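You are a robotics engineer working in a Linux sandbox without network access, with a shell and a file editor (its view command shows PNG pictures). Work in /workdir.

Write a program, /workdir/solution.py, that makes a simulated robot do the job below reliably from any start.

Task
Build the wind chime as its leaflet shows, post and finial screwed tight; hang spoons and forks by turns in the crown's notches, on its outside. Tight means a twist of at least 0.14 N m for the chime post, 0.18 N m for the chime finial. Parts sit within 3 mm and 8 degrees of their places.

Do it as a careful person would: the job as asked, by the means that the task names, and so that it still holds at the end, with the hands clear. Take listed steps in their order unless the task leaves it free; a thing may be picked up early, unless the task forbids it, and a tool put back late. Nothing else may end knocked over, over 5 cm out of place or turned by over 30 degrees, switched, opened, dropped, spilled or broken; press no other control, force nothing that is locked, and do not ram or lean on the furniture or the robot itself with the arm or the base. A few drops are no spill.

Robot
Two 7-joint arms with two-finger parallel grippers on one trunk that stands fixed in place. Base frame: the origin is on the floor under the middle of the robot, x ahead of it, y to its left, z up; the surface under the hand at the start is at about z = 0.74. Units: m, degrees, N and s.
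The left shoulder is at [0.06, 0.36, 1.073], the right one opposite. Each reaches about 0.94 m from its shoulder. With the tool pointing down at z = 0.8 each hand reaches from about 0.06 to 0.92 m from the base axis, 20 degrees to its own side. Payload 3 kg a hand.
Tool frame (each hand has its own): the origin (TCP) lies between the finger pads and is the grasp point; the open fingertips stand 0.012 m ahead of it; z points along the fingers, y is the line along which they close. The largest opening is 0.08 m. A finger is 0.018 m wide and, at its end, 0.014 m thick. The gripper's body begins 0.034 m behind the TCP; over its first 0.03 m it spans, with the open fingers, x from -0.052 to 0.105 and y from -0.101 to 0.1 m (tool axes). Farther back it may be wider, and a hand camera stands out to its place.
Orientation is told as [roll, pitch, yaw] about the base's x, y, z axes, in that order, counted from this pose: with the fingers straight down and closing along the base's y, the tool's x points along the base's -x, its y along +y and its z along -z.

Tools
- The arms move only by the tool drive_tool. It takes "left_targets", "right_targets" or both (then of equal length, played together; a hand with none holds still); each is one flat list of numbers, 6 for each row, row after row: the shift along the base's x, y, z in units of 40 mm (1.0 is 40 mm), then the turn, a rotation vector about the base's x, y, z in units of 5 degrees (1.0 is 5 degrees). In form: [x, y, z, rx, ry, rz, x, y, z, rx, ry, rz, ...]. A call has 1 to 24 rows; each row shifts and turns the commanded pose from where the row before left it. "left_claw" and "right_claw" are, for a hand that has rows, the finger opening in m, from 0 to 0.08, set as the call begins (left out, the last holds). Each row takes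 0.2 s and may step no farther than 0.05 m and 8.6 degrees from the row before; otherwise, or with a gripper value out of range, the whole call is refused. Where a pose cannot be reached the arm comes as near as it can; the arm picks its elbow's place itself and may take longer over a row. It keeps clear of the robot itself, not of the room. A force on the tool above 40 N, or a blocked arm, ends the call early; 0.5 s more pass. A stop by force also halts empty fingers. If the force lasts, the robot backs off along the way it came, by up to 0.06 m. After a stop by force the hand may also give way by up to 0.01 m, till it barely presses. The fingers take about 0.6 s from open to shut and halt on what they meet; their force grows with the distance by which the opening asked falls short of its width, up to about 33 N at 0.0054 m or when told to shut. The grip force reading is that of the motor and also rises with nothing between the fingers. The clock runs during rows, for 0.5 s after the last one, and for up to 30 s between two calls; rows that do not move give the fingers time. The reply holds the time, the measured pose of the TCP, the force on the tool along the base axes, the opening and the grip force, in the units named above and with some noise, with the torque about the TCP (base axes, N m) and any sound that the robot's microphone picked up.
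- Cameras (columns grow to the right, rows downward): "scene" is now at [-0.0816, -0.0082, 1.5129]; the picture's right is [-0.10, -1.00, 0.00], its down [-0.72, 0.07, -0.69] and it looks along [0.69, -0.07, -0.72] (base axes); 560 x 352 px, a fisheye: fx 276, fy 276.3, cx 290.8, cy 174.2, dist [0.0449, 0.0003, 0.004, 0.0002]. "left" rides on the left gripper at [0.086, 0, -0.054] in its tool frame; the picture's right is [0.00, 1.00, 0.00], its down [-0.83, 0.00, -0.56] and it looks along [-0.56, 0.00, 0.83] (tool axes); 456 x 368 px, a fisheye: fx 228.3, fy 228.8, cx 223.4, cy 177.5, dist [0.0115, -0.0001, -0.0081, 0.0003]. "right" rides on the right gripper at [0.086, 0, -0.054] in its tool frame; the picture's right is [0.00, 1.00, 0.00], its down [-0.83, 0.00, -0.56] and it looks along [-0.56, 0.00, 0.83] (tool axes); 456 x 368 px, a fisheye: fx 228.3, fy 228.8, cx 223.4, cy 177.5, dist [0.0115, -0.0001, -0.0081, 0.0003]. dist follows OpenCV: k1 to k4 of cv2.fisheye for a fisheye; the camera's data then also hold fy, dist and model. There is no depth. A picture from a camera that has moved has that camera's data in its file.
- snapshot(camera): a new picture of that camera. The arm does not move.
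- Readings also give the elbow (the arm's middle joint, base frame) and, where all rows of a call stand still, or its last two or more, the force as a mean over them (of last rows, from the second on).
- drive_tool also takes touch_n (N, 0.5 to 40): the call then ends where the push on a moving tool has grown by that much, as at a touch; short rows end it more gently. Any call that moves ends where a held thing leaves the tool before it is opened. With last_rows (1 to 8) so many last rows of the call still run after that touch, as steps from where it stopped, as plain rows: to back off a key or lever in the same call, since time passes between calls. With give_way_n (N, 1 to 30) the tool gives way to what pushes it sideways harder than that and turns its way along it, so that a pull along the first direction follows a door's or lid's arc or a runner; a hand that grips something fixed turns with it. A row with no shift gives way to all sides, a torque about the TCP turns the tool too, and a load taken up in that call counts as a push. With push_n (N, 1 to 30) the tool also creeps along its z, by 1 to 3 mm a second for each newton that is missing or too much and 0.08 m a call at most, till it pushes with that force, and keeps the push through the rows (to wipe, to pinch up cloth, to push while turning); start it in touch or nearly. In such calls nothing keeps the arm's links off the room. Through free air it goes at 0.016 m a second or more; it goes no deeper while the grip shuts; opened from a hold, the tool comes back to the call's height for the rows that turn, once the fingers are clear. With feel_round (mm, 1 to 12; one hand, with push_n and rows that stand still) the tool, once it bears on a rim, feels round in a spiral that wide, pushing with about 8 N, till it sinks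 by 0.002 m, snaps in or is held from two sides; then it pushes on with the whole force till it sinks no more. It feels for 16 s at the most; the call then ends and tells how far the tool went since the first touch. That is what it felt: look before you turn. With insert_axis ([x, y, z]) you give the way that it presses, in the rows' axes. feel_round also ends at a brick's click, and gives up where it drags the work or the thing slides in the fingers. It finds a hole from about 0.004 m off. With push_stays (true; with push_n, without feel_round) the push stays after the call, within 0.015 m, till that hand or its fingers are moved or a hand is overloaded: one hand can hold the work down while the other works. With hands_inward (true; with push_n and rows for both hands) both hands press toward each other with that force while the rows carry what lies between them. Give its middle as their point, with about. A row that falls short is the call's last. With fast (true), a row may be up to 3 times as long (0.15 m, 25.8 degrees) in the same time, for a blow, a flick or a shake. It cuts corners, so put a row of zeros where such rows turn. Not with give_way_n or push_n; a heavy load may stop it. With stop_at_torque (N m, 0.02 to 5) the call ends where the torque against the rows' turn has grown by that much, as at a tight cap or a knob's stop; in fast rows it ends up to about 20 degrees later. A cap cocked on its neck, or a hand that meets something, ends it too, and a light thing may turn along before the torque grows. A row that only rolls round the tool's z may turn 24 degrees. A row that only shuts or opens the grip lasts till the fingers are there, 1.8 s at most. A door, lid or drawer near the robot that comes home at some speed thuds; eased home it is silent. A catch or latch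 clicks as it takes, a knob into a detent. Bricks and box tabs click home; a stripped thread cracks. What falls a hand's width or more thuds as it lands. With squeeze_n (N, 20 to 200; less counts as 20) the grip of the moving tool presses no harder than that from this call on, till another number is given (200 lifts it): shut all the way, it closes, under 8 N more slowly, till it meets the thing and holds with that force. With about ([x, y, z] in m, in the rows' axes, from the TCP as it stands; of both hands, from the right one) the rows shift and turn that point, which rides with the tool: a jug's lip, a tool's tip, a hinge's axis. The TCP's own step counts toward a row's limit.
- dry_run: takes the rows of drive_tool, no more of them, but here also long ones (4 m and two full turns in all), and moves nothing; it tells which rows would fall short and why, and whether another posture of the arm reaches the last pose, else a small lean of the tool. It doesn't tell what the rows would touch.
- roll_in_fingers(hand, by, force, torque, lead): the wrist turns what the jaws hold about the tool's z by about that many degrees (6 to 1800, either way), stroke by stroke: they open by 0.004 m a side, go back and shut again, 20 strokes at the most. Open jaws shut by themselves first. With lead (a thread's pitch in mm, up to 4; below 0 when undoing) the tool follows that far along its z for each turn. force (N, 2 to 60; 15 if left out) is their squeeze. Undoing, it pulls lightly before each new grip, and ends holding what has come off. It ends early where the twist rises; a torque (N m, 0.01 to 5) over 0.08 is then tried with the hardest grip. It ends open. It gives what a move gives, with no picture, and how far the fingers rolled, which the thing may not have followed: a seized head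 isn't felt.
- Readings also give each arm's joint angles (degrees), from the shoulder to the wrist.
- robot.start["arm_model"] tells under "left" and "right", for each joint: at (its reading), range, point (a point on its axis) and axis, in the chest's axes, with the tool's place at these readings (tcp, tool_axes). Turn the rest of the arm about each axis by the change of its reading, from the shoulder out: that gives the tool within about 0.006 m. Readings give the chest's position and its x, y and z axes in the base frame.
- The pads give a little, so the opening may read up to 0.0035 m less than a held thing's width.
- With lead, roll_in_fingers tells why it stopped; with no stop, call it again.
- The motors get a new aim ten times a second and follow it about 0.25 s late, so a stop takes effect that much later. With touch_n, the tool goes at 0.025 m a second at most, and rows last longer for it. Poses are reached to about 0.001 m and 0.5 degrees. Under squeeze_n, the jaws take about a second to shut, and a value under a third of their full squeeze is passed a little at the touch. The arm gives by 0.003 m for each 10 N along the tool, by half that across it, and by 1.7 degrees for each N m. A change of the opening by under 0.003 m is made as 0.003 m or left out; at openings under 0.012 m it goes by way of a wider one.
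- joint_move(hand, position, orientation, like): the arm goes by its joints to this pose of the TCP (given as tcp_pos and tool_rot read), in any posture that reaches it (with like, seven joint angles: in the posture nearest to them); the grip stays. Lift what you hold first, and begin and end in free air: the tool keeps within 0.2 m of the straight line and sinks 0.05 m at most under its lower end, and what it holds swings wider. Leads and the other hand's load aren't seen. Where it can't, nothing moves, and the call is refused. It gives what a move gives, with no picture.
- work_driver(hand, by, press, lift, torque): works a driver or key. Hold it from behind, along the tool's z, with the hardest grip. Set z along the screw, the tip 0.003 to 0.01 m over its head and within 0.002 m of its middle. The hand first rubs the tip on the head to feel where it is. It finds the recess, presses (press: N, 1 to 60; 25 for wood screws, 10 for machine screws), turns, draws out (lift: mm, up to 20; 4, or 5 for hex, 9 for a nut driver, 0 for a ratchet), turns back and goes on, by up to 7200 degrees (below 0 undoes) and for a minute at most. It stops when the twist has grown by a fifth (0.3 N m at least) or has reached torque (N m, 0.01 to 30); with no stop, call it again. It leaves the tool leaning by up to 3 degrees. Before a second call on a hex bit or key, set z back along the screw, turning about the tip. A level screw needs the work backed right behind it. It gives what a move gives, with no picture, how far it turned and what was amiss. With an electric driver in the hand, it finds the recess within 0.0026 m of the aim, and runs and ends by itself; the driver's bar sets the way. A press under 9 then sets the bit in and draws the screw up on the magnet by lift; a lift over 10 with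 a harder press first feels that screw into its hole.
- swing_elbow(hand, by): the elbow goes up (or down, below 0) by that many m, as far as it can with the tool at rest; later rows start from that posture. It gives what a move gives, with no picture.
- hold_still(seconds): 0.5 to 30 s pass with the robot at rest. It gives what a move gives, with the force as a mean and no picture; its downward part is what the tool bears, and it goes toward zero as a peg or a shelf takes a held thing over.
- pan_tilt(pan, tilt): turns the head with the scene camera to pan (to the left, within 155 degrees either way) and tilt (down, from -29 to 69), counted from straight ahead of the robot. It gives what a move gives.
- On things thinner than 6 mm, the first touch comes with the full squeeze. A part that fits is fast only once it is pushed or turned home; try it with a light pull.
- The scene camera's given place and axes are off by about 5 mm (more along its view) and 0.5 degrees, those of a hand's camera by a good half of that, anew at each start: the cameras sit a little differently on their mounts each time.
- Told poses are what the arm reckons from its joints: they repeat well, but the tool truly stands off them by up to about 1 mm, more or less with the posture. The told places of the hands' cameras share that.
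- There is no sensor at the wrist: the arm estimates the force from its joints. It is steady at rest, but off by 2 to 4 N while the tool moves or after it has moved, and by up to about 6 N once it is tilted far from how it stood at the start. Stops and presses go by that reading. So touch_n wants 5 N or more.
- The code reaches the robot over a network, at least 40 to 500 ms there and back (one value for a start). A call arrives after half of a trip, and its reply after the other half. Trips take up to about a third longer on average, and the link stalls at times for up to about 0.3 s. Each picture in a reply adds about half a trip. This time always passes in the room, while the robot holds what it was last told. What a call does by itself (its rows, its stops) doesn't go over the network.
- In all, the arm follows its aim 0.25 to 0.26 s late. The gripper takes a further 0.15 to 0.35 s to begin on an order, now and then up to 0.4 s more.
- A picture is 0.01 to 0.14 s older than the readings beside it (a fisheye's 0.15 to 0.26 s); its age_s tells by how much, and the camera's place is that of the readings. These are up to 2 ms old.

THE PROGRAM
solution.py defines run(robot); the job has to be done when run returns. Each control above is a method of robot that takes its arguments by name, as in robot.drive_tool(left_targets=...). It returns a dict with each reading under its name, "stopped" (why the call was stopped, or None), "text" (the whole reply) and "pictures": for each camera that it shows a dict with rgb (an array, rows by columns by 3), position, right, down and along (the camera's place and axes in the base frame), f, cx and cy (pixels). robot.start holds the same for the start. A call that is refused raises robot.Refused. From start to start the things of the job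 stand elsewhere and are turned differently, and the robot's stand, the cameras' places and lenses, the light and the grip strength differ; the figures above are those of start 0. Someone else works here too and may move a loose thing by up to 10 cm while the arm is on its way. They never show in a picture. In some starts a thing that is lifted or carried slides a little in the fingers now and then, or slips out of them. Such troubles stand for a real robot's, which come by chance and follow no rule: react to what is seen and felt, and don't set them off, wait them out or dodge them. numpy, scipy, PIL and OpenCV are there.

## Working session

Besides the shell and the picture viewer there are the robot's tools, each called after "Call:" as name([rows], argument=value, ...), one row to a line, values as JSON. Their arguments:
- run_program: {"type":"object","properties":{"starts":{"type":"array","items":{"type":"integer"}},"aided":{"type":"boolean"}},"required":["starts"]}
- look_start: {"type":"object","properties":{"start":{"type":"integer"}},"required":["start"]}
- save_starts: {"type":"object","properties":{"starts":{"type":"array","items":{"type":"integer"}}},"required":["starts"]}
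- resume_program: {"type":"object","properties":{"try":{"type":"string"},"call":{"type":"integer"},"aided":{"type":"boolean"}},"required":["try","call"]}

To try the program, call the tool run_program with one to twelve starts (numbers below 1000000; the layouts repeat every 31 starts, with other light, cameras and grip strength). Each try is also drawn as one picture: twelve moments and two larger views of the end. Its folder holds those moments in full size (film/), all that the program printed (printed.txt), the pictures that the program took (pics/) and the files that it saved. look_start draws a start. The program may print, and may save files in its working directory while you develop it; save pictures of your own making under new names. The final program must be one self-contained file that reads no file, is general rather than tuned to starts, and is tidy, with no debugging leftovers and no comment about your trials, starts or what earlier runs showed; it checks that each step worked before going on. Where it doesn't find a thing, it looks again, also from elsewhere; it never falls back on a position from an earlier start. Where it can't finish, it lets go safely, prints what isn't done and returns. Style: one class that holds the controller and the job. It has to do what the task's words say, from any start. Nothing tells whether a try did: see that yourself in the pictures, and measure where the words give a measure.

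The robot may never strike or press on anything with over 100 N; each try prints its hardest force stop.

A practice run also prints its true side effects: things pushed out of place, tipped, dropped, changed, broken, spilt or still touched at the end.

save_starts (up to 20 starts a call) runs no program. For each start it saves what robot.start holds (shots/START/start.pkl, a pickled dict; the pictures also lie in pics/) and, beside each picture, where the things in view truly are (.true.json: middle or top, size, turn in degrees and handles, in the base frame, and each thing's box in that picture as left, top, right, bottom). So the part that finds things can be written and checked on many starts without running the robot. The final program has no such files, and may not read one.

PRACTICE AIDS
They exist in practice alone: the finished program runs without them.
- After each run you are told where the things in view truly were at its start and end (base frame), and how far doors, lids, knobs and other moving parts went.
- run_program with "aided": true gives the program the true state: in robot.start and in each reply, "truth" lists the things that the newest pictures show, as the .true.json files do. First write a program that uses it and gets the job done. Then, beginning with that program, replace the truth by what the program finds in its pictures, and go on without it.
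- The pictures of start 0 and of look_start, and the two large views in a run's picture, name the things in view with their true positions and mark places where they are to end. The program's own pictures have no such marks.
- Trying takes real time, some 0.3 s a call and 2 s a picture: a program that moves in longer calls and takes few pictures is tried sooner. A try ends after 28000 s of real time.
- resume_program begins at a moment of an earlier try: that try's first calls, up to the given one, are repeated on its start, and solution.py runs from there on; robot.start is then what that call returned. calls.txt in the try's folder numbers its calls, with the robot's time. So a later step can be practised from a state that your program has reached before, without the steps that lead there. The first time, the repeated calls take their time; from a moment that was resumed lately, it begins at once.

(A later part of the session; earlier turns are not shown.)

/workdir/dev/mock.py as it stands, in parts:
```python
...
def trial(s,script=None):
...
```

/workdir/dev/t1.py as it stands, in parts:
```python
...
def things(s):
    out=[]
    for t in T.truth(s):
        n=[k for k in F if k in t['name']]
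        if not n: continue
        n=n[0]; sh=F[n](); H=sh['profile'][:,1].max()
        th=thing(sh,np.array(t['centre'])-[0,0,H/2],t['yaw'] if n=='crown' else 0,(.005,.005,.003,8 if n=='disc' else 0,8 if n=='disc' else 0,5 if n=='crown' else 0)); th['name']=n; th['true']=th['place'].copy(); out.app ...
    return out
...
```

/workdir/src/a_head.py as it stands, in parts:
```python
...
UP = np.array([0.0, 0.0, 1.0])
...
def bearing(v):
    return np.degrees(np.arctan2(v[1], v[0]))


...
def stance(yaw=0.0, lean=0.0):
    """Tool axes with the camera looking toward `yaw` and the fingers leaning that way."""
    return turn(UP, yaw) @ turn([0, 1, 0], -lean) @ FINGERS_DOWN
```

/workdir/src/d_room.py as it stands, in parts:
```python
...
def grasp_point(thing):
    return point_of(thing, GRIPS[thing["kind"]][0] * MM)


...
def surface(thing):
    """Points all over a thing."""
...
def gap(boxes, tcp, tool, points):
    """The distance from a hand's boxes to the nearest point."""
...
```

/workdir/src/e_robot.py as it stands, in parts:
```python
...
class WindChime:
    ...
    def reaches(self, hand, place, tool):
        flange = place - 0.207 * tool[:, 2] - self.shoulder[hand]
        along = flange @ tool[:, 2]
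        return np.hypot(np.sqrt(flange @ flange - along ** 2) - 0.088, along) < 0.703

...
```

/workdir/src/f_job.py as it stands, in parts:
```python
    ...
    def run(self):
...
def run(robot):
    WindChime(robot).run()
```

```bash
cd /workdir && cat src/f_job.py
```

```text
    # ------------------------------------------------------------ taking hold and letting go

    def in_hand(self, hand):
        """The held thing in the base frame."""
        (tcp, tool), thing = self.pose(hand), self.held[hand]
        return dict(thing, place=tcp + tool @ thing["place"], axes=tool @ thing["axes"])

    def note_held(self, hand, thing):
        """Keeps how a thing lies in the hand; the fingers have centred it."""
        tcp, tool = self.pose(hand)
        held = dict(thing, place=(thing["place"] - tcp) @ tool, axes=tool.T @ thing["axes"])
        held["axes"] = turn(np.cross(held["axes"][:, 2], (0, 1, 0)), -np.degrees(held["axes"][1, 2])) @ held["axes"]
        held["place"] = (grasp_point(thing) - tcp) @ tool * (1, 0, 1) - grasp_point(held) + held["place"]
        self.held[hand] = held

    def holds(self, hand, kind):
        return abs(self.width(hand) + 0.001 - GRIPS[kind][1] * MM) < 0.0035

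    def let_go(self, hand):
        """Counts the held thing among the others again; gives its name."""
        thing = self.in_hand(hand)
        del self.held[hand]
        self.things[thing["name"]] = thing
        return thing["name"]

    def release(self, hand):
        self.let_go(hand)
        self.fingers(hand, self.width(hand) + 0.014)

    def close_in(self, hand, name, plan, opening):
        """Brings the open fingers round a thing, watching it; tells whether they got there."""
        thing, views = self.things[name], []
        loose, grip = looseness(thing["kind"]), plan(thing, opening)
        if grip is None:
            return False
        self.hover(hand, grasp_point(thing) + 0.075 * UP, grip[0], 0.08)
        for rise, reaches in ((0.03, (6, 5, 4, 3, 2, 2)), (0, (4, 3, 2, 2, 1.5)), (None, (2, 1.5, 1.5))):
            views.append(self.look(hand))
            thing = refit(views, thing, 3, 0.7, *loose, reaches=reaches)
            print("  close", name, thing["place"].round(4), thing["axes"][:, 2].round(3), round(thing["support"], 2))  # DEV
            if thing["support"] < 0.35:
                break
            self.note(name, thing)
            place = grasp_point(thing) + grip[1]
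            if rise is None:
                return self.settle(hand, place, pace=0.002)
            options = dict(pace=0.005, touch_n=7) if rise == 0 else {}
            if not self.move(hand, place + rise * UP, grip[0], width=opening, **options):
                break
        self.shift(hand, 0.04 * UP)
        return False

    def grasp(self, hand, name, plan):
        """Shuts the fingers on a thing; `plan` gives the grip for the thing as it was last seen."""
        kind = name.split()[0]
        opening = GRIPS[kind][1] * MM + 0.016
        for _ in range(3):
            if self.close_in(hand, name, plan, opening):
                self.fingers(hand, 0)
                if self.holds(hand, kind):
                    self.note_held(hand, dict(self.things.pop(name), name=name, lean=self.attitude(hand)[1]))
                    return
                self.fingers(hand, opening)
                self.shift(hand, 0.04 * UP)
            self.search(hand, name)
        raise RuntimeError(f"the {name} could not be grasped")

    def check_held(self, hand):
        """Sees whether the held thing has slid in the fingers."""
        before = self.in_hand(hand)
        spin = looseness(before["kind"])[1] * stands(before)
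        thing = refit([self.look(hand)], before, 2, 0.3, 1.5, spin, reaches=(3, 2, 2, 1.5, 1.5))
        old = self.held[hand]  # DEV
        print("  held", (old["place"] * 1000).round(2), ((thing["place"] - self.pose(hand)[0]) @ self.pose(hand)[1] * 1000).round(2), old["axes"][:, 2].round(3), (thing["axes"][:, 2] @ self.pose(hand)[1]).round(3), round(thing["support"], 2))  # DEV
        if before["kind"] not in ("bead", "finial"):
            self.note_held(hand, thing)

    def put_down(self, hand, yaws):
        """Sets the held thing down on the freest patch of the board, with the hand at one of the yaws."""
        board, held = self.things["board"], self.held[hand]
        spots = board["place"] + ground_grid((-0.12, -0.095), (0.12, 0.095), 0.01).reshape(-1, 3) @ board["axes"].T
        points = self.obstacles(["board"])[:, :2]
        free = np.minimum(spatial.cKDTree(points).query(spots[:, :2])[0], 1.5 * inside(board, spots))
        lowest = (surface(held) @ stance(0, held["lean"]).T)[:, 2].min()
        for spot in spots[np.argsort(-free)[:60:3]]:
            place = at_height(spot, self.floor(spot) - lowest + 0.002)
            grip = self.best_grip(hand, [place], self.width(hand) + 0.014, [(yaw, held["lean"]) for yaw in yaws])
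            if grip:
                self.hover(hand, place + 0.03 * UP, grip[0])
                self.move(hand, place - 0.002 * UP, grip[0], pace=0.003, touch_n=5)
                self.release(hand)
                self.shift(hand, 0.04 * UP)
                return
        raise RuntimeError(f"there is no room to set down the {held['name']}")

    def lay_aside(self, name):
        """Moves a part to a free place, pointing so that it can be picked up and turned upright there."""
        def plan(thing, opening):
            yaws = [bearing(thing["axes"][:, 2]) + 180 * k for k in range(-2, 3)]
            options = (self.all_round("left", thing["place"], (0, 10, 20)) if stands(thing)
                       else itertools.product(yaws, (0, 12, -12, 24, -24)))
            return self.best_grip("left", [grasp_point(thing)], opening, options, [name])

        self.grasp("left", name, plan)
        self.shift("left", 0.03 * UP)
        pointing = bearing(self.in_hand("left")["axes"][:, 2]) - self.attitude("left")[0]
        wanted = self.outward("left", self.things["board"]["place"]) + np.array([-120, -150, -90, 90, -180])
        self.put_down("left", wrap(wanted - pointing + 60) - 60)

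    # ------------------------------------------------------------ the foot

    def spot_margins(self):
        """A grid on the table; how well the foot could be built on at each place; how free that is."""
        step, foot, rack = 0.004, self.things["foot"]["place"], self.things["rack"]
        grid = ground_grid((0.42, -0.4), (0.96, 0.3), step) + TABLE * UP
        cloth, seen = colour_plan(self.views["left"] + self.views["right"], "cloth", grid)
        free = ndimage.binary_fill_holes(ndimage.median_filter(cloth > 0.3 * seen, 3))
        for place, radius in self.first_seen:
            free |= np.linalg.norm(grid - place, axis=-1) < radius
        free &= (inside(self.things["board"], grid) < 0) & (inside(rack, grid) < 0)
        free = ndimage.distance_transform_edt(free) * step - 0.07
        way = np.linspace(foot, grid, 12)[2:]
        way = ndimage.map_coordinates(free, np.moveaxis((way - grid[0, 0])[..., :2] / step, -1, 0), order=1).min(0)
        left, right = (np.linalg.norm((grid - self.shoulder[hand])[..., :2], axis=-1) for hand in SIDE)
        beside_rack = np.linalg.norm(grid - rack["place"] - rack["axes"] @ (-0.04, 0.195, 0), axis=-1)
        margins = [2 * free, 6 * way, 0.775 - left, 0.7 - right, (beside_rack - 0.08) / 2, (-inside(rack, grid) - 0.09) / 2]
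        return grid.reshape(-1, 3), np.min(margins, axis=0).ravel()

    def slide_foot(self, spot):
        """Pulls the foot by its stud toward a spot, if it can be with a finger behind the stud."""
        def plan(foot, opening):
            start = grasp_point(foot)
            way = (at_height(spot, start[2]) - start) * (1 if across else min(1, 0.05 / apart(spot, start)))
            options = self.all_round(hand, start, (0, 10, 20, 26))
            options = [o for o in options if not across or abs(wrap(o[0] - bearing(way) - 90, 180)) < 16]
            return self.best_grip(hand, np.linspace(start, start + way, 4), opening, options, ["foot"])

        for across, hand in itertools.product((True, False), ("right", "left")):
            if plan(self.things["foot"], 0.024):
                self.grasp(hand, "foot", plan)
                way = at_height(spot - self.in_hand(hand)["place"], 0)
                self.shift(hand, way * (1 if across else min(1, 0.05 / np.linalg.norm(way))), pace=0.012)
                self.release(hand)
                self.shift(hand, 0.07 * UP, pace=0.03)
                self.confirm_chime(hand, 8)
                self.park(hand)
                return
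        raise RuntimeError("the foot's stud is out of reach")

    def confirm_chime(self, hand, slack=2):
        """Looks whether the foot is where it was, and finds it if not; tells whether it was."""
        foot = dict(self.things["foot"], behind=[self.things[name] for name in self.built if name in STACK])
        foot = refit([self.look(hand)], foot, slack, 0.1, reaches=(slack + 3, slack + 1, 4, 3, 2, 2))
        print("  chime", foot["place"], round(foot["support"], 2))  # DEV
        if foot["support"] < 0.4:
            self.search(hand, "foot")
        elif slack > 2:
            self.note("foot", dict(foot, behind=[]))
        return foot["support"] >= 0.4

    def study_foot(self, hand):
        """Calibrates a hand's camera closely on the foot; tells whether the foot was in its place."""
        foot, views = self.things["foot"]["place"], []
        for wound, lean, back in ((-70, 0, 0), (0, 0, 0), (70, 0, 0), (0, 30, 0.05)):
            yaw = self.outward(hand, foot) + wound
            self.hover(hand, foot + 0.085 * UP - back * heading(yaw), (yaw, lean), 0.08)
            views.append(self.look(hand))
        done = self.calibrate(hand, views, ["foot"])
        if not done:
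            self.search(hand, "foot")
        self.park(hand)
        return done

    def place_foot(self):
        """Brings the foot to where both hands can work all round it."""
        for _ in range(10):
            foot = self.things["foot"]["place"]
            spots, merit = self.spot_margins()
            spot = spots[merit.argmax()]
            print("spot", spot, merit.max().round(3))  # DEV
            if merit[np.linalg.norm(spots - foot, axis=1).argmin()] >= min(merit.max() - 0.012, 0.01):
                self.studied += [hand for hand in ("right", "left") if hand not in self.studied and self.study_foot(hand)]
                if len(self.studied) == 2 and apart(foot, self.things["foot"]["place"]) < 0.01:
                    return
                continue
            for name in STACK:
                part = self.things[name]
                nearest = np.linalg.norm(surface(part)[:, None, :2] - np.linspace(foot, spot, 12)[:, :2], axis=-1)
                if nearest.min() < 0.078:
                    self.lay_aside(name)
                    self.park("left")
            self.slide_foot(spot)
        raise RuntimeError("the foot does not stay where it can be built on")

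    # ------------------------------------------------------------ threading

    def take_part(self, name, height):
        """Lifts a part with the left hand so that it can be held upright at a height over the foot."""
        over = point_of(self.things["foot"], height + 0.025 + GRIPS[name.split()[0]][0] * MM)
        yaw = self.outward("left", over)
        leans = [lean for lean in (0, 8, 16, 24, 28) if self.reaches("left", over, stance(yaw, lean))]

        def plan(thing, opening):
            options = (self.all_round("left", thing["place"], leans) if stands(thing)
                       else [(bearing(thing["axes"][:, 2]) + 360 * k, -46) for k in (-1, 0, 1)])
            return self.best_grip("left", [grasp_point(thing)], opening, options, [name])

        if "left" not in self.held:
            if not stands(self.things[name]):
                self.search("left", name)
            thing = self.things[name]
            if not stands(thing) and (abs(thing["axes"][2, 2]) > 0.15 or not plan(thing, 0.042)):
                self.lay_aside(name)
            self.grasp("left", name, plan)
            base = self.in_hand("left")["place"]
            self.shift("left", 0.03 * UP)
            if name in ("post", "tube"):
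                self.things.setdefault("peg of the " + name, new_thing("peg", base))
        self.check_held("left")
        return yaw - 45 * (self.upright(yaw)[1] > 35)

    def upright(self, yaw):
        """The attitude at which the part in the left hand stands upright."""
        axis = self.held["left"]["axes"][:, 2]
        return yaw, np.degrees(np.arctan2(-axis[0], -axis[2]))

    def sight_tip(self, yaw, height, length):
        """Looks at the stud or the post's tip from two sides, with the next part in the hand."""
        attitude = self.upright(yaw)
        for _ in range(3):
            foot, views = self.things["foot"], []
            shape = dict(profile=lathe((3.9, (height - length) / MM), (3.9, height / MM))) if length else foot["shape"]
            base = stance(*attitude) @ self.held["left"]["place"]
            for aside in (0.055, -0.055):
                self.hover("left", point_of(foot, height + 0.025) - base + aside * heading(yaw + 90), attitude)
                views.append(self.look("left"))
            tip = refit(views, dict(foot, shape=shape), 3, 0.7, reaches=(5, 4, 3, 2, 1.5, 1.5))
            print("  tip", tip["place"].round(4), round(tip["support"], 2))  # DEV
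            if tip["support"] > 0.35:
                self.note("foot", dict(foot, place=at_height(tip["place"], foot["place"][2])))
                self.check_held("left")
                return point_of(tip, height)
            self.search("left", "foot")
        raise RuntimeError("the chime is not to be seen")

    def peck(self, tip, attitude, first, last, step):
        """Lowers the held part's bore from one depth on the tip to another, trying places round about."""
        base, axes = self.held["left"]["place"], turn(UP, attitude[0])
        for x, y in PECKS:
            aim = tip + axes @ (x * step, y * step, -first)
            self.settle("left", aim, attitude if (x, y) == (0, 0) and first < 0 else None, base, pace=0.006)
            self.shift("left", (first - last) * UP, pace=0.001, touch_n=5)
            reached = self.in_hand("left")["place"]
            print("  peck", first, x, y, ((reached - tip) @ axes * 1000).round(1), self.reading["left_wrist_force"], bool(self.reading["stopped"]))  # DEV
            if tip[2] - reached[2] > first + 0.0065:
                return at_height(reached, tip[2])
            self.shift("left", (aim[2] - reached[2]) * UP)
        self.shift("left", 0.03 * UP)
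        raise RuntimeError(f"the {self.held['left']['name']} does not go on")

    def thread(self, name, height, length):
        """Puts a part's bore over the stud or the post's tip; gives the tip and the hand's attitude."""
        yaw = self.take_part(name, height)
        tip = self.sight_tip(yaw, height, length)
        attitude = self.upright(yaw)
        self.move("left", tip + 0.02 * UP, attitude, self.held["left"]["place"], pace=0.02)
        return self.peck(tip, attitude, -0.003, 0.006, 0.0007), attitude

    def build_in(self, name, height):
        self.things[name] = dict(self.things[name], place=point_of(self.things["foot"], height))
        if name not in self.built:
            self.built.append(name)

    def stack_part(self, name):
        """Slides a part down the post to its seat."""
        seat = STACK[name] * MM
        tip, attitude = self.thread(name, POST_TOP, min(POST_TOP - seat, 0.06))
        self.peck(tip, attitude, 0.007, 0.017, 0.0005)
        drop = self.in_hand("left")["place"][2] - (tip[2] - POST_TOP + seat) - 0.002
        way = min(drop, self.pose("left")[0][2] - tip[2] + 0.028)
        self.shift("left", -way * UP, pace=0.004, touch_n=8)
        if drop - way > 0.06:
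            self.lower_aslant(name, seat + TABLE + 0.025, attitude[0] - 75)
        else:
            self.release("left")
            self.shift("left", (tip[2] + 0.03 - self.pose("left")[0][2]) * UP)
        foot, yaw = self.things["foot"], self.outward("left", tip)
        self.things[name] = new_thing(name.split()[0], point_of(foot, seat), bearing(self.things[name]["axes"][:, 0]))
        self.hover("left", tip + 0.02 * UP - 0.05 * heading(yaw), (yaw, 0), 0.08)
        part = refit([self.look("left")], self.things[name], 0.5, 3, 0, 3 * looseness(name)[1], (5, 4, 3, 2, 2))
        print("  seat", name, ((part["place"] - self.things[name]["place"]) * 1000).round(1), round(part["support"], 2))  # DEV
        self.things[name] = part
        self.build_in(name, seat)

    def lower_aslant(self, name, lowest, yaw):
        """Tips the hand aside of the post, round the part in its fingers, and takes that down."""
        hand, attitude = "left", (yaw, 58)
        part = self.in_hand(hand)
        tcp, tool = self.pose(hand)
        pivot = point_of(part, min(part["shape"]["profile"][:, 1].max() - 0.004, (tcp - part["place"])[2]))
        self.let_go(hand)
        self.move(hand, pivot, attitude, (pivot - tcp) @ tool, spin=3)
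        tcp, boxes = self.pose(hand)[0], hand_boxes(0.04)
        points, way = self.obstacles(["post", name]), 0
        while way < part["place"][2] - lowest and self.room(boxes, tcp - way * UP, stance(*attitude), points) > 0.008:
            way += 0.005
        self.shift(hand, -way * UP, pace=0.005, touch_n=8)
        self.fingers(hand, 0.04)
        self.shift(hand, 0.03 * UP - 0.07 * heading(yaw), pace=0.02)

    # ------------------------------------------------------------ screwing

    def screw_down(self, height, degrees, **options):
        """Rolls what stands on the chime's axis at a height down its thread."""
        foot = self.things["foot"]
        attitude = self.outward("left", foot["place"]), 0
        self.move("left", point_of(foot, height + 0.045), attitude, width=0.045)
        self.settle("left", point_of(foot, height), attitude, pace=0.005, touch_n=7)
        self.reading = self.robot.roll_in_fingers(hand="left", by=degrees, lead=1.25, **options)

    def fit_post(self):
        """Stands the post on the stud and screws it down."""
        self.thread("post", STUD_TOP, 0)
        self.release("left")
        self.shift("left", 0.04 * UP)
        self.build_in("post", POST_BASE)
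        self.screw_down(POST_TOP - 0.012, 1440, force=15)
        self.shift("left", 0.05 * UP)

    def tighten_post(self):
        """Turns the post by its thick socket, from the side."""
        hand, lean, point = "left", -72, np.array([0, 0, 0.004])
        socket = point_of(self.things["foot"], 0.053)
        boxes, points = hand_boxes(0.04), self.obstacles(["foot", "post"])

        def room(first):
            return min(self.room(boxes, socket + out * (heading(yaw) + 0.3 * UP), stance(yaw, lean), points)
                       for yaw in (first, first - 20, first - 40) for out in (0, 0.03, 0.07))

        first = max(self.outward(hand, socket) - np.arange(105, 170, 8), key=lambda yaw: min(room(yaw), 0.015))
        last = first - 40
        self.hover(hand, socket + 0.11 * heading(first) + 0.3 * UP, (first, 0), 0.04)
        self.move(hand, socket + 0.09 * heading(first) + 0.15 * UP, (first, lean))
        self.move(hand, socket + 0.06 * heading(first) + 0.02 * UP, (first, lean))
        self.confirm_chime(hand)
        for _ in range(2):
            self.settle(hand, socket, (first, lean), point, pace=0.005, touch_n=7)
            self.look(hand)  # DEV
            self.fingers(hand, 0)
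            self.move(hand, socket, (last, lean), point, spin=2)
            before = self.rest(hand)
            self.fingers(hand, 0.04)
            after = self.rest(hand)
            print("twist", before, after)  # DEV
            if before[1][2] - after[1][2] > 0.17:
                break
        self.move(hand, socket + 0.07 * heading(last) + 0.03 * UP, (last, lean))
        self.move(hand, socket + 0.1 * heading(last) + 0.2 * UP, (last, lean))
        self.move(hand, socket + 0.11 * heading(first) + 0.3 * UP, (first, 0))

    def fit_finial(self):
        """Sets the finial on the post and screws it tight."""
        seat = STACK["finial"] * MM
        tip, attitude = self.thread("finial", POST_TOP, 0.012)
        self.shift("left", -0.004 * UP, pace=0.001, touch_n=5)
        print("  sunk", (tip - self.in_hand("left")["place"]) * 1000)  # DEV
        self.release("left")
        self.shift("left", -0.05 * self.pose("left")[1][:, 2])
        self.look("left")  # DEV
        self.things["finial"]["axes"] = np.eye(3)
        self.build_in("finial", seat)
        self.screw_down(seat + 0.02, 1800, force=15, torque=0.2)
        self.look("left")  # DEV
        self.shift("left", 0.05 * UP)
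        self.park("left")

    # ------------------------------------------------------------ hanging the cutlery

    def hung_at(self, kind, notch):
        """A spoon or fork as it hangs in the notch that lies toward a bearing from the crown's middle."""
        crown = self.things["crown"]
        notch += wrap(bearing(crown["axes"][:, 0]) - notch, 45)
        return new_thing(kind, crown["place"] + 0.0745 * heading(notch) + 0.0357 * UP, notch + 180)

    def unhook(self, name):
        """Takes a spoon or fork off its rail."""
        def plan(thing, opening):
            options = [(bearing(thing["axes"][:, 0]), lean) for lean in (0, 6, 12, 18, 24)]
            return self.best_grip("right", [grasp_point(thing)], opening, options, [name])

        self.grasp("right", name, plan)
        self.shift("right", 0.016 * UP, pace=0.004)
        self.racked.remove(name)
        self.shift("right", -0.018 * heading(self.attitude("right")[0]), pace=0.005)
        self.shift("right", 0.04 * UP, pace=0.02)

    def hang(self, name, yaw):
        """Hooks a spoon or fork into the notch at which the hand has about this yaw."""
        hand, kind = "right", name.split()[0]
        if hand not in self.held:
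            self.unhook(name)
        views = []
        for out, rise, aside in ((0.035, 0.045, 0.025), (0.022, 0.022, 0)):
            goal, lean = self.hung_at(kind, yaw + 180), self.held[hand]["lean"]
            yaw += wrap(bearing(goal["axes"][:, 0]) - yaw)
            place = goal["place"] - stance(yaw, lean) @ self.held[hand]["place"] + goal["axes"] @ (-out, aside, rise)
            if views:
                self.move(hand, place, (yaw, lean), pace=0.015)
            else:
                self.hover(hand, place, (yaw, lean))
            views.append(self.look(hand))
            self.things["crown"] = refit(views, self.things["crown"], 2, 1, 0.3, 4, (6, 5, 4, 3, 2, 1.5))
            print("  crown", self.things["crown"]["place"], round(bearing(self.things["crown"]["axes"][:, 0]), 1), round(self.things["crown"]["support"], 2))  # DEV
        self.check_held(hand)
        goal, top = self.hung_at(kind, yaw + 180), self.held[hand]["place"]
        yaw += wrap(bearing(goal["axes"][:, 0]) - yaw)
        hook = top + self.held[hand]["axes"] @ (0, 0, -0.03)
        self.settle(hand, point_of(goal, -0.03) + 0.019 * UP, (yaw, lean), hook, pace=0.005)
        self.look(hand)  # DEV
        self.shift(hand, -0.0195 * UP, pace=0.002, touch_n=5)
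        print("  hook", (self.in_hand(hand)["place"] - goal["place"]) @ goal["axes"] * 1000)  # DEV
        self.release(hand)
        self.shift(hand, 0.03 * UP - 0.01 * heading(yaw))
        hung = refit([self.look(hand)], goal, 1.5, 1.5, 3, 3)
        print("  hung", (hung["place"] - goal["place"]) @ goal["axes"] * 1000, hung["axes"][:, 2], round(hung["support"], 2))  # DEV
        self.things[name] = goal
        self.built.append(name)

    def hang_cutlery(self):
        """Spoons go into every other notch, then forks between them."""
        first = self.outward("right", self.things["foot"]["place"]) - 112.5
        first += wrap(bearing(self.things["crown"]["axes"][:, 0]) - first, 45)
        for name, notch in zip(SLOTS, (1, 3, 5, 7, 0, 2, 4, 6)):
            self.attempt(self.hang, name, first + 45 * notch)
        self.park("right")

    # ------------------------------------------------------------ the whole job

    def attempt(self, step, *arguments):
        for _ in range(1):
            step(*arguments)

    def run(self):
        self.survey()
        self.first_seen = [(self.things["foot"]["place"], 0.078), (self.things["finial"]["place"], 0.04)]
        self.studied = []
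        self.place_foot()
        self.fit_post()
        self.tighten_post()
        for name in list(STACK)[:-1]:
            self.stack_part(name)
        self.fit_finial()
        self.hang_cutlery()


def run(robot):
    WindChime(robot).run()
```

```bash
cd /workdir && cat dev/debug.py dev/mock.py dev/r.py dev/v.py dev/tools.py; ls runs shots 2>/dev/null | head -80
```

```text
# ======== development wrapper
import pickle as _pk, time as _tm, traceback as _tb
np.set_printoptions(precision=4, suppress=True, linewidth=200)
_LOG = dict(views=[], n=0, depth=0, stage='')
def _fmt(a):
    if isinstance(a, np.ndarray): return str(a.round(4).tolist())
    if isinstance(a, (tuple, list)): return '(' + ','.join(_fmt(x) for x in a[:6]) + ')'
    if isinstance(a, (float, np.floating)): return '%.4g' % a
    if callable(a) or isinstance(a, dict): return '.'
    return str(a)
class _Robot:
    def __init__(s, r): s._r = r; s.start = r.start; s.Refused = r.Refused
    def __getattr__(s, n):
        def f(**k):
            r = getattr(s._r, n)(**k); _LOG['n'] += 1
            h = k.get('hand') or ('left' if 'left_targets' in k else 'right' if 'right_targets' in k else None)
            if 'truth' in r and n == 'snapshot': _LOG['truth'] = r['truth']
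            if n != 'snapshot':
                extra = [l for l in r['text'].split('\n') if not l.startswith(('t:', 'left_', 'right_', 'chest', 'head', 'left joints', 'right joints'))]
                if h: print('      .%d %s %s t%.0f' % (_LOG['n'], n[:5], h[0], r['t']), r[h + '_tcp_pos'], r[h + '_tool_rot'], 'F', r[h + '_wrist_force'], 'Tz', r[h + '_ft_torque'][2], 'w', r[h + '_width'], r[h + '_grip_force'], 'q7', r[h + '_joint angles'][6])
                for l in extra: print('    >>', _LOG['n'], l[:260])
            return r
        return f
def _wrap(name):
    old = getattr(WindChime, name)
    def f(self, *a, **k):
        print(' ' * _LOG['depth'] + '#%d' % _LOG['n'], name, *[_fmt(x) for x in a if not (isinstance(x, list) and x and isinstance(x[0], dict))])
        _LOG['depth'] += 1; was = _LOG['stage']; _LOG['stage'] = was + '/' + name + ''.join(' ' + x for x in a if isinstance(x, str))
        if _LOG['depth'] == 1: _pk.dump({k: v for k, v in self.__dict__.items() if k not in ('robot', 'reading', 'views')}, open('state_%d.pkl' % _LOG['n'], 'wb'))
        try: return old(self, *a, **k)
        finally: _LOG['depth'] -= 1; _LOG['stage'] = was
    setattr(WindChime, name, f)
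_QUIET = 'run pose outward attitude width drive shift move settle fingers rest reaches floor obstacles boxes room best_grip note let_go hung_at build_in spot_margins all_round travel hover look in_hand note_held holds upright identify overview attempt steps'.split()
for _n in [n for n in vars(WindChime) if not n.startswith('_') and n not in _QUIET]: _wrap(_n)
_look = WindChime.look
def _look2(self, hand):
    v = _look(self, hand)
    strip = lambda t: {k: x for k, x in t.items() if k in ('kind', 'place', 'axes', 'name')}
    _LOG['views'].append(dict(n=_LOG['n'], stage=_LOG['stage'], hand=hand, pic=_LOG['pic'], tcp=v['tcp'], tool=v['tool'], width=v['width'], mount=list(self.mount[hand]), cloth=v['cloth'],
        things={n: strip(t) for n, t in self.things.items()}, held={h: strip(t) for h, t in self.held.items()}, truth=_LOG.pop('truth', None)))
    print('      view', len(_LOG['views']) - 1)
    return v
WindChime.look = _look2
_mv = make_view
def make_view(picture, *a):
    _LOG['pic'] = picture
    return _mv(picture, *a)
def run(robot):
    import contextlib, io
    c = WindChime(_Robot(robot)); t0 = _tm.process_time(); o = io.StringIO(); end = ''
    with contextlib.redirect_stdout(o):
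        try: _script(c)
        except Exception: end = _tb.format_exc(); print(end)
    open('log.txt', 'w').write(o.getvalue())
    print(*[l for l in o.getvalue().split('\n') if l.startswith(('Not done', 'Trouble'))], end[-160:], 'END cpu %.0f' % (_tm.process_time() - t0), sep='\n')
    _pk.dump(_LOG['views'], open('views.pkl', 'wb'))
def _script(c): c.run()
"""kinematic mock: perfect vision, checks planning and syntax. usage: mock.py [-v] starts..."""
from v import *
import io,contextlib,traceback,time
FIN={}
try: FIN=pickle.load(open('/workdir/dev/finials.pkl','rb'))
except Exception: pass
def world(s):
    tr=T.truth(s); g=lambda n:[t for t in tr if n in t['name']]; W={}
    base=lambda t:[*t['centre'][:2],t['foot_top_z'][0]]
    cr=np.array(base(g('crown')[0])); by=g('crown')[0]['yaw']+90; R=turn(UP,by)
    W['board']=new_thing('board',at_height(cr+R@[-0.075,0.04,0],TABLE),by)
    W['crown']=new_thing('crown',cr,by); W['tube']=new_thing('tube',cr+R@[-0.025,0.125,0]); W['post']=new_thing('post',cr+R@[0.045,0.125,0])
    W['foot']=new_thing('foot',base(g('foot')[0]))
    for n,d in(('disc',[-0.16,0.105,0]),('dome',[-0.13,-0.025,0])): W[n]=new_thing(n,base(g(n)[0]) if g(n) else cr+d)
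    B=[[*b[:2],round(b[2],3)] for b in map(base,g('bead'))]+[cr+[-0.085,0.125,0],cr+[-0.135,0.05,0]]
    W['bead 1'],W['bead 2']=new_thing('bead',B[0]),new_thing('bead',B[1])
    W['finial']=dict(new_thing('finial',[0,0,0]),**FIN[s%31]) if s%31 in FIN else guesses('finial',cr+[-0.2,-0.05,0],0)[1+s%8]
    f=g('fork'); y=wrap(f[0]['yaw']+90,180); c=np.mean([t['centre'] for t in f],0)
    W['rack']=new_thing('rack',at_height(c+turn(UP,y)@[-0.044,0.0135,0],TABLE),y)
    return W,(0.57 if cr[0]>0.82 else 0.52)
class Mock:
    class Refused(Exception): pass
    def __init__(m,s):
        m.start=T.start(s); m.W,m.edge=world(s); m.t=0; m.calls=0; m.bad=[]
        m.p={h:np.array(m.start[h+'_tcp_pos']) for h in SIDE}; m.R={h:T.rpy(*m.start[h+'_tool_rot']) for h in SIDE}; m.yaw={h:0. for h in SIDE}; m.w={h:0.08 for h in SIDE}
    def reply(m):
        m.calls+=1; r=dict(stopped=None,text='',t=m.t)
        for h in SIDE:
            q=SIDE[h]*(m.yaw[h]-bearing(m.p[h]-[0.06,0.36*SIDE[h],0]))
            if not -225<q<135: m.bad.append(('wrist',h,int(q)))
            r.update({h+'_tcp_pos':m.p[h].round(4).tolist(),h+'_tool_rot':T.to_rpy(m.R[h]).round(1).tolist(),h+'_width':m.w[h],h+'_joint angles':[0]*6+[q],h+'_wrist_force':[0,0,0],h+'_ft_torque':[0,0,0.2*(m.w[h]<0.027)],h+'_grip_force':30})
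        return r
    def drive_tool(m,**k):
        for h in SIDE:
            if h+'_targets' not in k: continue
            rows=np.reshape(k[h+'_targets'],(-1,6)); assert len(rows)<=24
            for r in rows:
                assert np.linalg.norm(r[:3])*.04<=.05 and np.linalg.norm(r[3:])*5<=8.6,r
                m.p[h]=m.p[h]+r[:3]*.04; m.R[h]=turn(r[3:],5)@m.R[h]; m.yaw[h]+=wrap(bearing(m.R[h][:,1])-90-m.yaw[h]); m.t+=.2
            if not m.c.reaches(h,m.p[h]-0.012*unit(m.p[h]-m.c.shoulder[h]),m.R[h]): m.bad.append(('reach',h,m.p[h].round(2).tolist()))
            m.t+=0.8; w=k.get(h+'_claw')
            if w is not None:
                assert 0<=w<=0.08
                if w<m.w[h] and w<0.005:
                    c=[(np.linalg.norm(point_of(t,z*MM)-m.p[h]),ww*MM) for t in m.c.things.values() if t['kind'] in GRIPS for z,ww in [GRIPS[t['kind']]]+[(31,24.5)]*(t['kind']=='post')]
                    w=min(c)[1] if min(c)[0]<0.02 else 0
                m.w[h]=w
        return m.reply()
    def snapshot(m,camera): m.t+=.5; return dict(pictures={camera:dict(m.start['pictures'][camera],rgb=np.zeros((8,8,3),np.uint8))})
    def hold_still(m,seconds): m.t+=seconds; return m.reply()
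    def roll_in_fingers(m,hand,by,**k): m.t+=abs(by)/18; m.w[hand]=0.034; return dict(m.reply(),text='stopped: the twist rose')
import v as _v
G=_v.__dict__
def trial(s,script=None):
    m=Mock(s); c=WindChime(m); m.c=c
    G['fit']=lambda views,things,reaches=0,mount=None:[t.update(support=0.7) for t in things]
    G['colour_plan']=lambda views,col,g:((g[...,0]>m.edge)*1.,np.ones(g.shape[:2]))
    def identify(views,name,*a,**k):
        if name not in c.things: c.note(name,m.W[name])
        return True
    c.identify=identify
    try: (script or WindChime.run)(c)
    except Exception: print('FAIL',traceback.format_exc()[-700:])
    return m
if __name__=='__main__':
    A=sys.argv[1:]; verbose='-v' in A; keys=[a[2:] for a in A if a.startswith('-k')]
    for s in [int(a) for a in A if a[0]!='-'] or range(31):
        o=io.StringIO(); t0=time.time()
        with contextlib.redirect_stdout(o): m=trial(s)
        o=o.getvalue()
        print(s,'t%.0f n%d cpu%.0f'%(m.t,m.calls,time.time()-t0),*[l for l in o.split('\n') if any(l.strip().startswith(k) for k in keys+['Not done'])],m.bad[:3] or '',o if verbose else o[o.find('FAIL'):] if 'FAIL' in o else '')
from v import *
def views(run):
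    L=pickle.load(open(glob.glob(f'/workdir/runs/{run}/views.pkl')[0],'rb'))
    for r in L:
        for t in list(r['things'].values())+list(r['held'].values()): t['shape']=SHAPES[t['kind']]
    return L
def mk(r,mount=None):
    v=make_view(r['pic'],r['tcp'],r['tool'],r['width'],mount or r['mount'],r['cloth']); v['raw']=r['pic']['rgb']; return v
def tru(r,n): return [t for t in r['truth'] or [] if n in t['name']]
def raw(r,k=1): return cv2.resize(np.ascontiguousarray(r['pic']['rgb'][::-1,::-1,::-1]),None,fx=k,fy=k)
import sys,pickle,glob
sys.path.insert(0,'/workdir/dev')
import tools as T
_src=''.join(open(f).read() for f in sorted(glob.glob('/workdir/src/*.py'))); open('/workdir/tmp/all.py','w').write(_src); exec(compile(_src,'/workdir/tmp/all.py','exec'))
np.set_printoptions(precision=4,suppress=True,linewidth=200)
CAMERA_PLACE = np.array([0.0864, 0.0, -0.0545])
CAMERA_AXES = np.array([[0, 1, 0], [-0.8272, 0, -0.5619], [-0.5619, 0, 0.8272]])
def nominal(): return [CAMERA_PLACE.copy(),CAMERA_AXES.copy()]
def oldview(p,width=0.08,mount=None,read=None,h=None):
    if read: tcp=np.array(read[h+'_tcp_pos']); R=T.rpy(*read[h+'_tool_rot']); width=read[h+'_width']
    else:
        R=Rotation.from_matrix(np.array([p['right'],p['down'],p['along']]).T@CAMERA_AXES).as_matrix(); tcp=p['position']-R@CAMERA_PLACE
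    v=make_view(p,tcp,R,width,mount or nominal()); v['raw']=p['rgb']; return v
def overlay(v,things,size=420,pad=8,dots=True,box=None):
    O=[outline(v,t) for t in things]; P=np.vstack([o[1] for o in O])
    if len(P)==0: P=project(v,things[0]['place'])[None]
    c=(P.min(0)+P.max(0))/2; half=(P.max(0)-P.min(0)).max()/2+pad
    if box: c,half=project(v,np.array(box[0],float)),box[1]
    k=size/2/half; M=np.array([[-k,0,size/2+k*c[0]],[0,-k,size/2+k*c[1]]])
    raw=v['raw'] if 'raw' in v else v['rgb'].astype(np.uint8)
    im=cv2.warpAffine(np.ascontiguousarray(raw[...,::-1]),M,(size,size),flags=cv2.INTER_CUBIC)
    if dots:
        for p in P: cv2.circle(im,tuple(np.round((M@[p[0],p[1],1])*8).astype(int)),8,(255,255,0),-1,cv2.LINE_AA,3)
    return im
def save(ims,n=4,name='a'): cv2.imwrite(f'/workdir/tmp/{name}.png',T.tile(ims,n))
def plane(v,o,ex,ey,w,h,res,grid=0.005):
    u=(np.arange(int(w/res))-int(w/res)/2+.5)*res; y=(np.arange(int(h/res))-int(h/res)/2+.5)*res
    P=np.asarray(o,float)+u[None,:,None]*np.asarray(ex,float)+y[:,None,None]*np.asarray(ey,float)
    uv=project(v,P).astype(np.float32)
    im=cv2.remap(np.ascontiguousarray(v['raw'][...,::-1]),uv[...,0],uv[...,1],cv2.INTER_CUBIC)
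    H,W=im.shape[:2]
    for i in range(-40,41):
        for j in range(-40,41):
            x=int(round(W/2-.5+i*grid/res)); y=int(round(H/2-.5+j*grid/res))
            if 0<=x<W and 0<=y<H: cv2.circle(im,(x,y),2 if i==j==0 else 1,(255,255,0) if (i and j) else (255,0,255),-1)
    return im
import numpy as np, cv2, pickle, glob, json
from scipy.spatial.transform import Rotation as Rot
from scipy.optimize import least_squares
R0=np.diag([-1.,1,-1])
def rpy(r=0,p=0,y=0): return Rot.from_euler('xyz',[r,p,y],degrees=True).as_matrix()@R0
def to_rpy(R): return Rot.from_matrix(R@R0).as_euler('xyz',degrees=True)
def rays(p,uv):
    uv=np.asarray(uv,float); x=(uv[...,0]-p['cx'])/p['f']; y=(uv[...,1]-p['cy'])/p['fy']
    r=np.hypot(x,y)+1e-12; t=r.copy(); k=p['dist']
    for _ in range(8): t=r/(1+k[0]*t**2+k[1]*t**4+k[2]*t**6+k[3]*t**8)
    s=np.sin(t)/r
    return (x*s)[...,None]*p['right']+(y*s)[...,None]*p['down']+np.cos(t)[...,None]*p['along']
def proj(p,P):
    d=np.asarray(P,float)-p['position']; x=d@p['right']; y=d@p['down']; z=d@p['along']
    r=np.hypot(x,y)+1e-12; t=np.arctan2(r,z); k=p['dist']
    s=t*(1+k[0]*t**2+k[1]*t**4+k[2]*t**6+k[3]*t**8)/r
    return np.stack([p['cx']+p['f']*x*s,p['cy']+p['fy']*y*s],-1)
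def tri(obs):
    A=np.zeros((3,3)); b=np.zeros(3)
    for p,uv in obs:
        v=rays(p,uv); v=v/np.linalg.norm(v); M=np.eye(3)-np.outer(v,v); A+=M; b+=M@p['position']
    return np.linalg.solve(A,b)
def onz(p,uv,z):
    v=rays(p,uv); return p['position']+v*((z-p['position'][2])/v[...,2])[...,None]
def warp(p,o,ex,ey,w,h,res):
    """picture on the plane through o (middle); ex right, ey down"""
    u=(np.arange(int(w/res))-int(w/res)/2+.5)*res; v=(np.arange(int(h/res))-int(h/res)/2+.5)*res
    P=np.asarray(o,float)+u[None,:,None]*np.asarray(ex,float)+v[:,None,None]*np.asarray(ey,float)
    uv=proj(p,P).astype(np.float32)
    return cv2.remap(np.ascontiguousarray(p['rgb'][...,::-1]),uv[...,0],uv[...,1],cv2.INTER_CUBIC)
def view(p,c,size,res,grid=0.01,vertical=False):
    """virtual view toward c, upright; with a mm grid on its rim"""
    c=np.asarray(c,float); a=c-p['position']; a/=np.linalg.norm(a)
    ex=np.cross(a,[0,0,1.]); ex/=np.linalg.norm(ex); ey=np.array([0,0,-1.]) if vertical else np.cross(a,ex)
    w,h=(size,size) if np.isscalar(size) else size
    im=warp(p,c,ex,ey,w,h,res); ticks(im,res,grid); return im
def ticks(im,res,grid):
    H,W=im.shape[:2]
    for i in range(-40,41):
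        x=int(round(W/2-.5+i*grid/res)); y=int(round(H/2-.5+i*grid/res)); L=14 if i==0 else 7
        if 0<=x<W: im[:L,x]=(255,255,0); im[-L:,x]=(255,255,0)
        if 0<=y<H: im[y,:L]=(255,255,0); im[y,-L:]=(255,255,0)
def top(p,c,size,res,grid=0.01):
    im=warp(p,c,[0,-1,0],[-1,0,0],size,size,res); ticks(im,res,grid); return im
def tile(ims,n):
    H=max(i.shape[0] for i in ims); W=max(i.shape[1] for i in ims)
    ims=[cv2.copyMakeBorder(i,0,H-i.shape[0]+2,0,W-i.shape[1]+2,cv2.BORDER_CONSTANT) for i in ims]
    while len(ims)%n: ims.append(np.zeros_like(ims[0]))
    return np.vstack([np.hstack(ims[i:i+n]) for i in range(0,len(ims),n)])
def shots(run): return pickle.load(open(glob.glob(f'/workdir/runs/{run}*/shots.pkl')[0],'rb'))
def start(s): return pickle.load(open(f'/workdir/shots/{s}/start.pkl','rb'))
def truth(s):
    T={}
    for c in ['scene','left','right']:
        for t in json.load(open(f'/workdir/shots/{s%31}/pics/000_{c}.true.json'))['things']: T[(t['name'],tuple(t['centre']))]=t
    return list(T.values())
AM=start(0)['arm_model']
def chain(h,q):
    m=AM[h]; R=np.eye(3); t=np.zeros(3); pts=[]
    for i in range(7):
        a=np.array(m['axis'][i]); a/=np.linalg.norm(a); c=np.array(m['point'][i])
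        pts.append(R@c+t+[0,0,1.073])
        Ri=Rot.from_rotvec(a*np.radians(q[i]-m['at'][i])).as_matrix()
        t=R@(c-Ri@c)+t; R=R@Ri
    return R@m['tcp']+t+[0,0,1.073],R@np.array(m['tool_axes']).T,pts
def ik(h,p,R,q0=None,w=0.002):
    m=AM[h]; lo,hi=np.array(m['range']).T; q0=np.array(m['at'] if q0 is None else q0,float)
    def f(q):
        a,B,_=chain(h,q); return np.r_[(a-p)*1000,Rot.from_matrix(B@R.T).as_rotvec(degrees=True),w*(q-q0)]
    r=least_squares(f,np.clip(q0,lo+1,hi-1),bounds=(lo,hi)); return r.x,np.linalg.norm(r.fun[:6])
runs:
003_start1
004_start0
005_start0
006_start0
007_start0
008_start0
009_start0
010_start0
011_start0
012_start0
013_start0
014_start0
014_start1
014_start10
014_start11
014_start2
014_start3
014_start4
014_start5
014_start6
014_start7
014_start8
014_start9
015_start11
015_start7
016_start0
016_start7
017_start0
017_start7

shots:
0
1
10
11
12
13
14
15
16
17
18
19
2
20
21
22
23
24
25
26
27
28
29
3
30
4
5
6
7
8
9
```

View /workdir/start0/pics/000_scene.png

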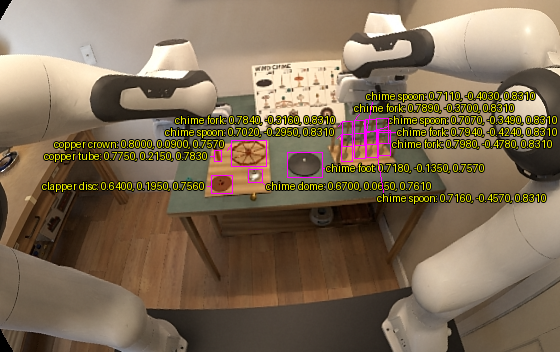

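```bash
cd /workdir/dev && python mock.py -v 1 2>&1 | tail -30; python mock.py 0 2>&1 | tail -20
```

```text
  close finial [0.5908 0.0808 0.761 ] [0.707 0.707 0.   ] 0.7
  close finial [0.5908 0.0808 0.761 ] [0.707 0.707 0.   ] 0.7
  close finial [0.6924 0.1603 0.761 ] [-0.965  0.262  0.   ] 0.7
  close finial [0.6924 0.1603 0.761 ] [-0.965  0.262  0.   ] 0.7
  close finial [0.6924 0.1603 0.761 ] [-0.965  0.262  0.   ] 0.7
  held [ 8.05  0.   13.09] [ 8.05  0.   13.09] [-0.695 -0.    -0.719] [-0.695 -0.    -0.719] 0.7
  tip [ 0.608 -0.032  0.74 ] 0.7
  held [ 8.05  0.   13.09] [ 8.05  0.   13.09] [-0.695 -0.    -0.719] [-0.695 -0.    -0.719] 0.7
  peck -0.003 0 0 [ 0.  -0.1 -6. ] [0, 0, 0] False
  sunk [ 0.      0.     10.0122]
FAIL y", line 1236, in run
    self.hang_cutlery()
    ~~~~~~~~~~~~~~~~~^^
  File "/workdir/tmp/all.py", line 1217, in hang_cutlery
    self.attempt(self.hang, name, first + 45 * notch)
    ~~~~~~~~~~~~^^^^^^^^^^^^^^^^^^^^^^^^^^^^^^^^^^^^^
  File "/workdir/tmp/all.py", line 1224, in attempt
    step(*arguments)
    ~~~~^^^^^^^^^^^^
  File "/workdir/tmp/all.py", line 1184, in hang
    self.unhook(name)
    ~~~~~~~~~~~^^^^^^
  File "/workdir/tmp/all.py", line 1174, in unhook
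    self.grasp("right", name, plan)
    ~~~~~~~~~~^^^^^^^^^^^^^^^^^^^^^
  File "/workdir/tmp/all.py", line 849, in grasp
    raise RuntimeError(f"the {name} could not be grasped")
RuntimeError: the spoon 1 could not be grasped


0 t596 n218 cpu1  FAIL 1235, in run
    self.fit_finial()
    ~~~~~~~~~~~~~~~^^
  File "/workdir/tmp/all.py", line 1147, in fit_finial
    tip, attitude = self.thread("finial", POST_TOP, 0.012)
                    ~~~~~~~~~~~^^^^^^^^^^^^^^^^^^^^^^^^^^^
  File "/workdir/tmp/all.py", line 1046, in thread
    yaw = self.take_part(name, height)
  File "/workdir/tmp/all.py", line 996, in take_part
    self.lay_aside(name)
    ~~~~~~~~~~~~~~^^^^^^
  File "/workdir/tmp/all.py", line 887, in lay_aside
    self.grasp("left", name, plan)
    ~~~~~~~~~~^^^^^^^^^^^^^^^^^^^^
  File "/workdir/tmp/all.py", line 849, in grasp
    raise RuntimeError(f"the {name} could not be grasped")
RuntimeError: the finial could not be grasped
```

```bash
cd /workdir/dev && cat > t13.py <<'E'
from mock import *
import mock
for s in (1,0):
    def script(c):
        try: c.run()
        except RuntimeError as e:
            sys.stderr.write(str(e)+'\n')
    with contextlib.redirect_stdout(io.StringIO()): m=trial(s,script)
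    c=m.c
    name='spoon 1' if s==1 else 'finial'; hand='right' if s==1 else 'left'
    th=c.things[name]; gp=grasp_point(th); print(name,gp,th['axes'][:,0],th['axes'][:,2])
    boxes=c.boxes(hand,0.03 if s==1 else 0.042)
    for lean in (0,12,24):
      for yaw in ([bearing(th['axes'][:,0])] if s==1 else [bearing(th['axes'][:,2]),bearing(th['axes'][:,2])-180]):
        tool=stance(yaw,lean)
        print(yaw,lean,c.reaches(hand,gp,tool),c.reaches(hand,gp+0.08*UP,tool),[(n,round(gap(boxes,gp,tool,surface(t)),4)) for n,t in c.things.items() if n!=name and gap(boxes,gp,tool,surface(t))<0.015])
E
python t13.py
```

```text
spoon 1 [ 0.6519 -0.2673  0.898 ] [0.9945 0.1045 0.    ] [0. 0. 1.]
6.000000000000001 0 True True [('spoon 2', 0.0), ('rack', 0.0114)]
6.000000000000001 12 True True [('spoon 2', 0.0), ('rack', 0.0111)]
6.000000000000001 24 True True [('spoon 2', 0.0), ('rack', 0.01)]
finial [0.602 0.04  0.761] [ 0.  0. -1.] [ 1. -0.  0.]
-3.508354649267438e-15 0 True True [('board', 0.0051), ('foot', 0.0024), ('post', 0.0087), ('disc', 0.0), ('tube', 0.0114), ('crown', 0.0), ('dome', 0.0021)]
-180.0 0 True True [('board', 0.0051), ('foot', 0.0024), ('post', 0.0087), ('disc', 0.0), ('tube', 0.0114), ('crown', 0.0), ('dome', 0.0021)]
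-3.508354649267438e-15 12 True True [('board', 0.005), ('foot', 0.0009), ('post', 0.0097), ('disc', 0.0), ('tube', 0.0114), ('crown', 0.0), ('dome', 0.0046)]
-180.0 12 True True [('board', 0.005), ('foot', 0.0008), ('post', 0.0082), ('disc', 0.0), ('tube', 0.0114), ('crown', 0.0), ('dome', 0.0036)]
-3.508354649267438e-15 24 True True [('board', 0.005), ('foot', 0.0012), ('post', 0.0111), ('disc', 0.0), ('tube', 0.0114), ('crown', 0.0), ('dome', 0.0141)]
-180.0 24 True True [('board', 0.005), ('foot', 0.0011), ('post', 0.0084), ('disc', 0.0), ('tube', 0.0114), ('crown', 0.0), ('dome', 0.0101)]the spoon 1 could not be grasped
the finial could not be grasped
```

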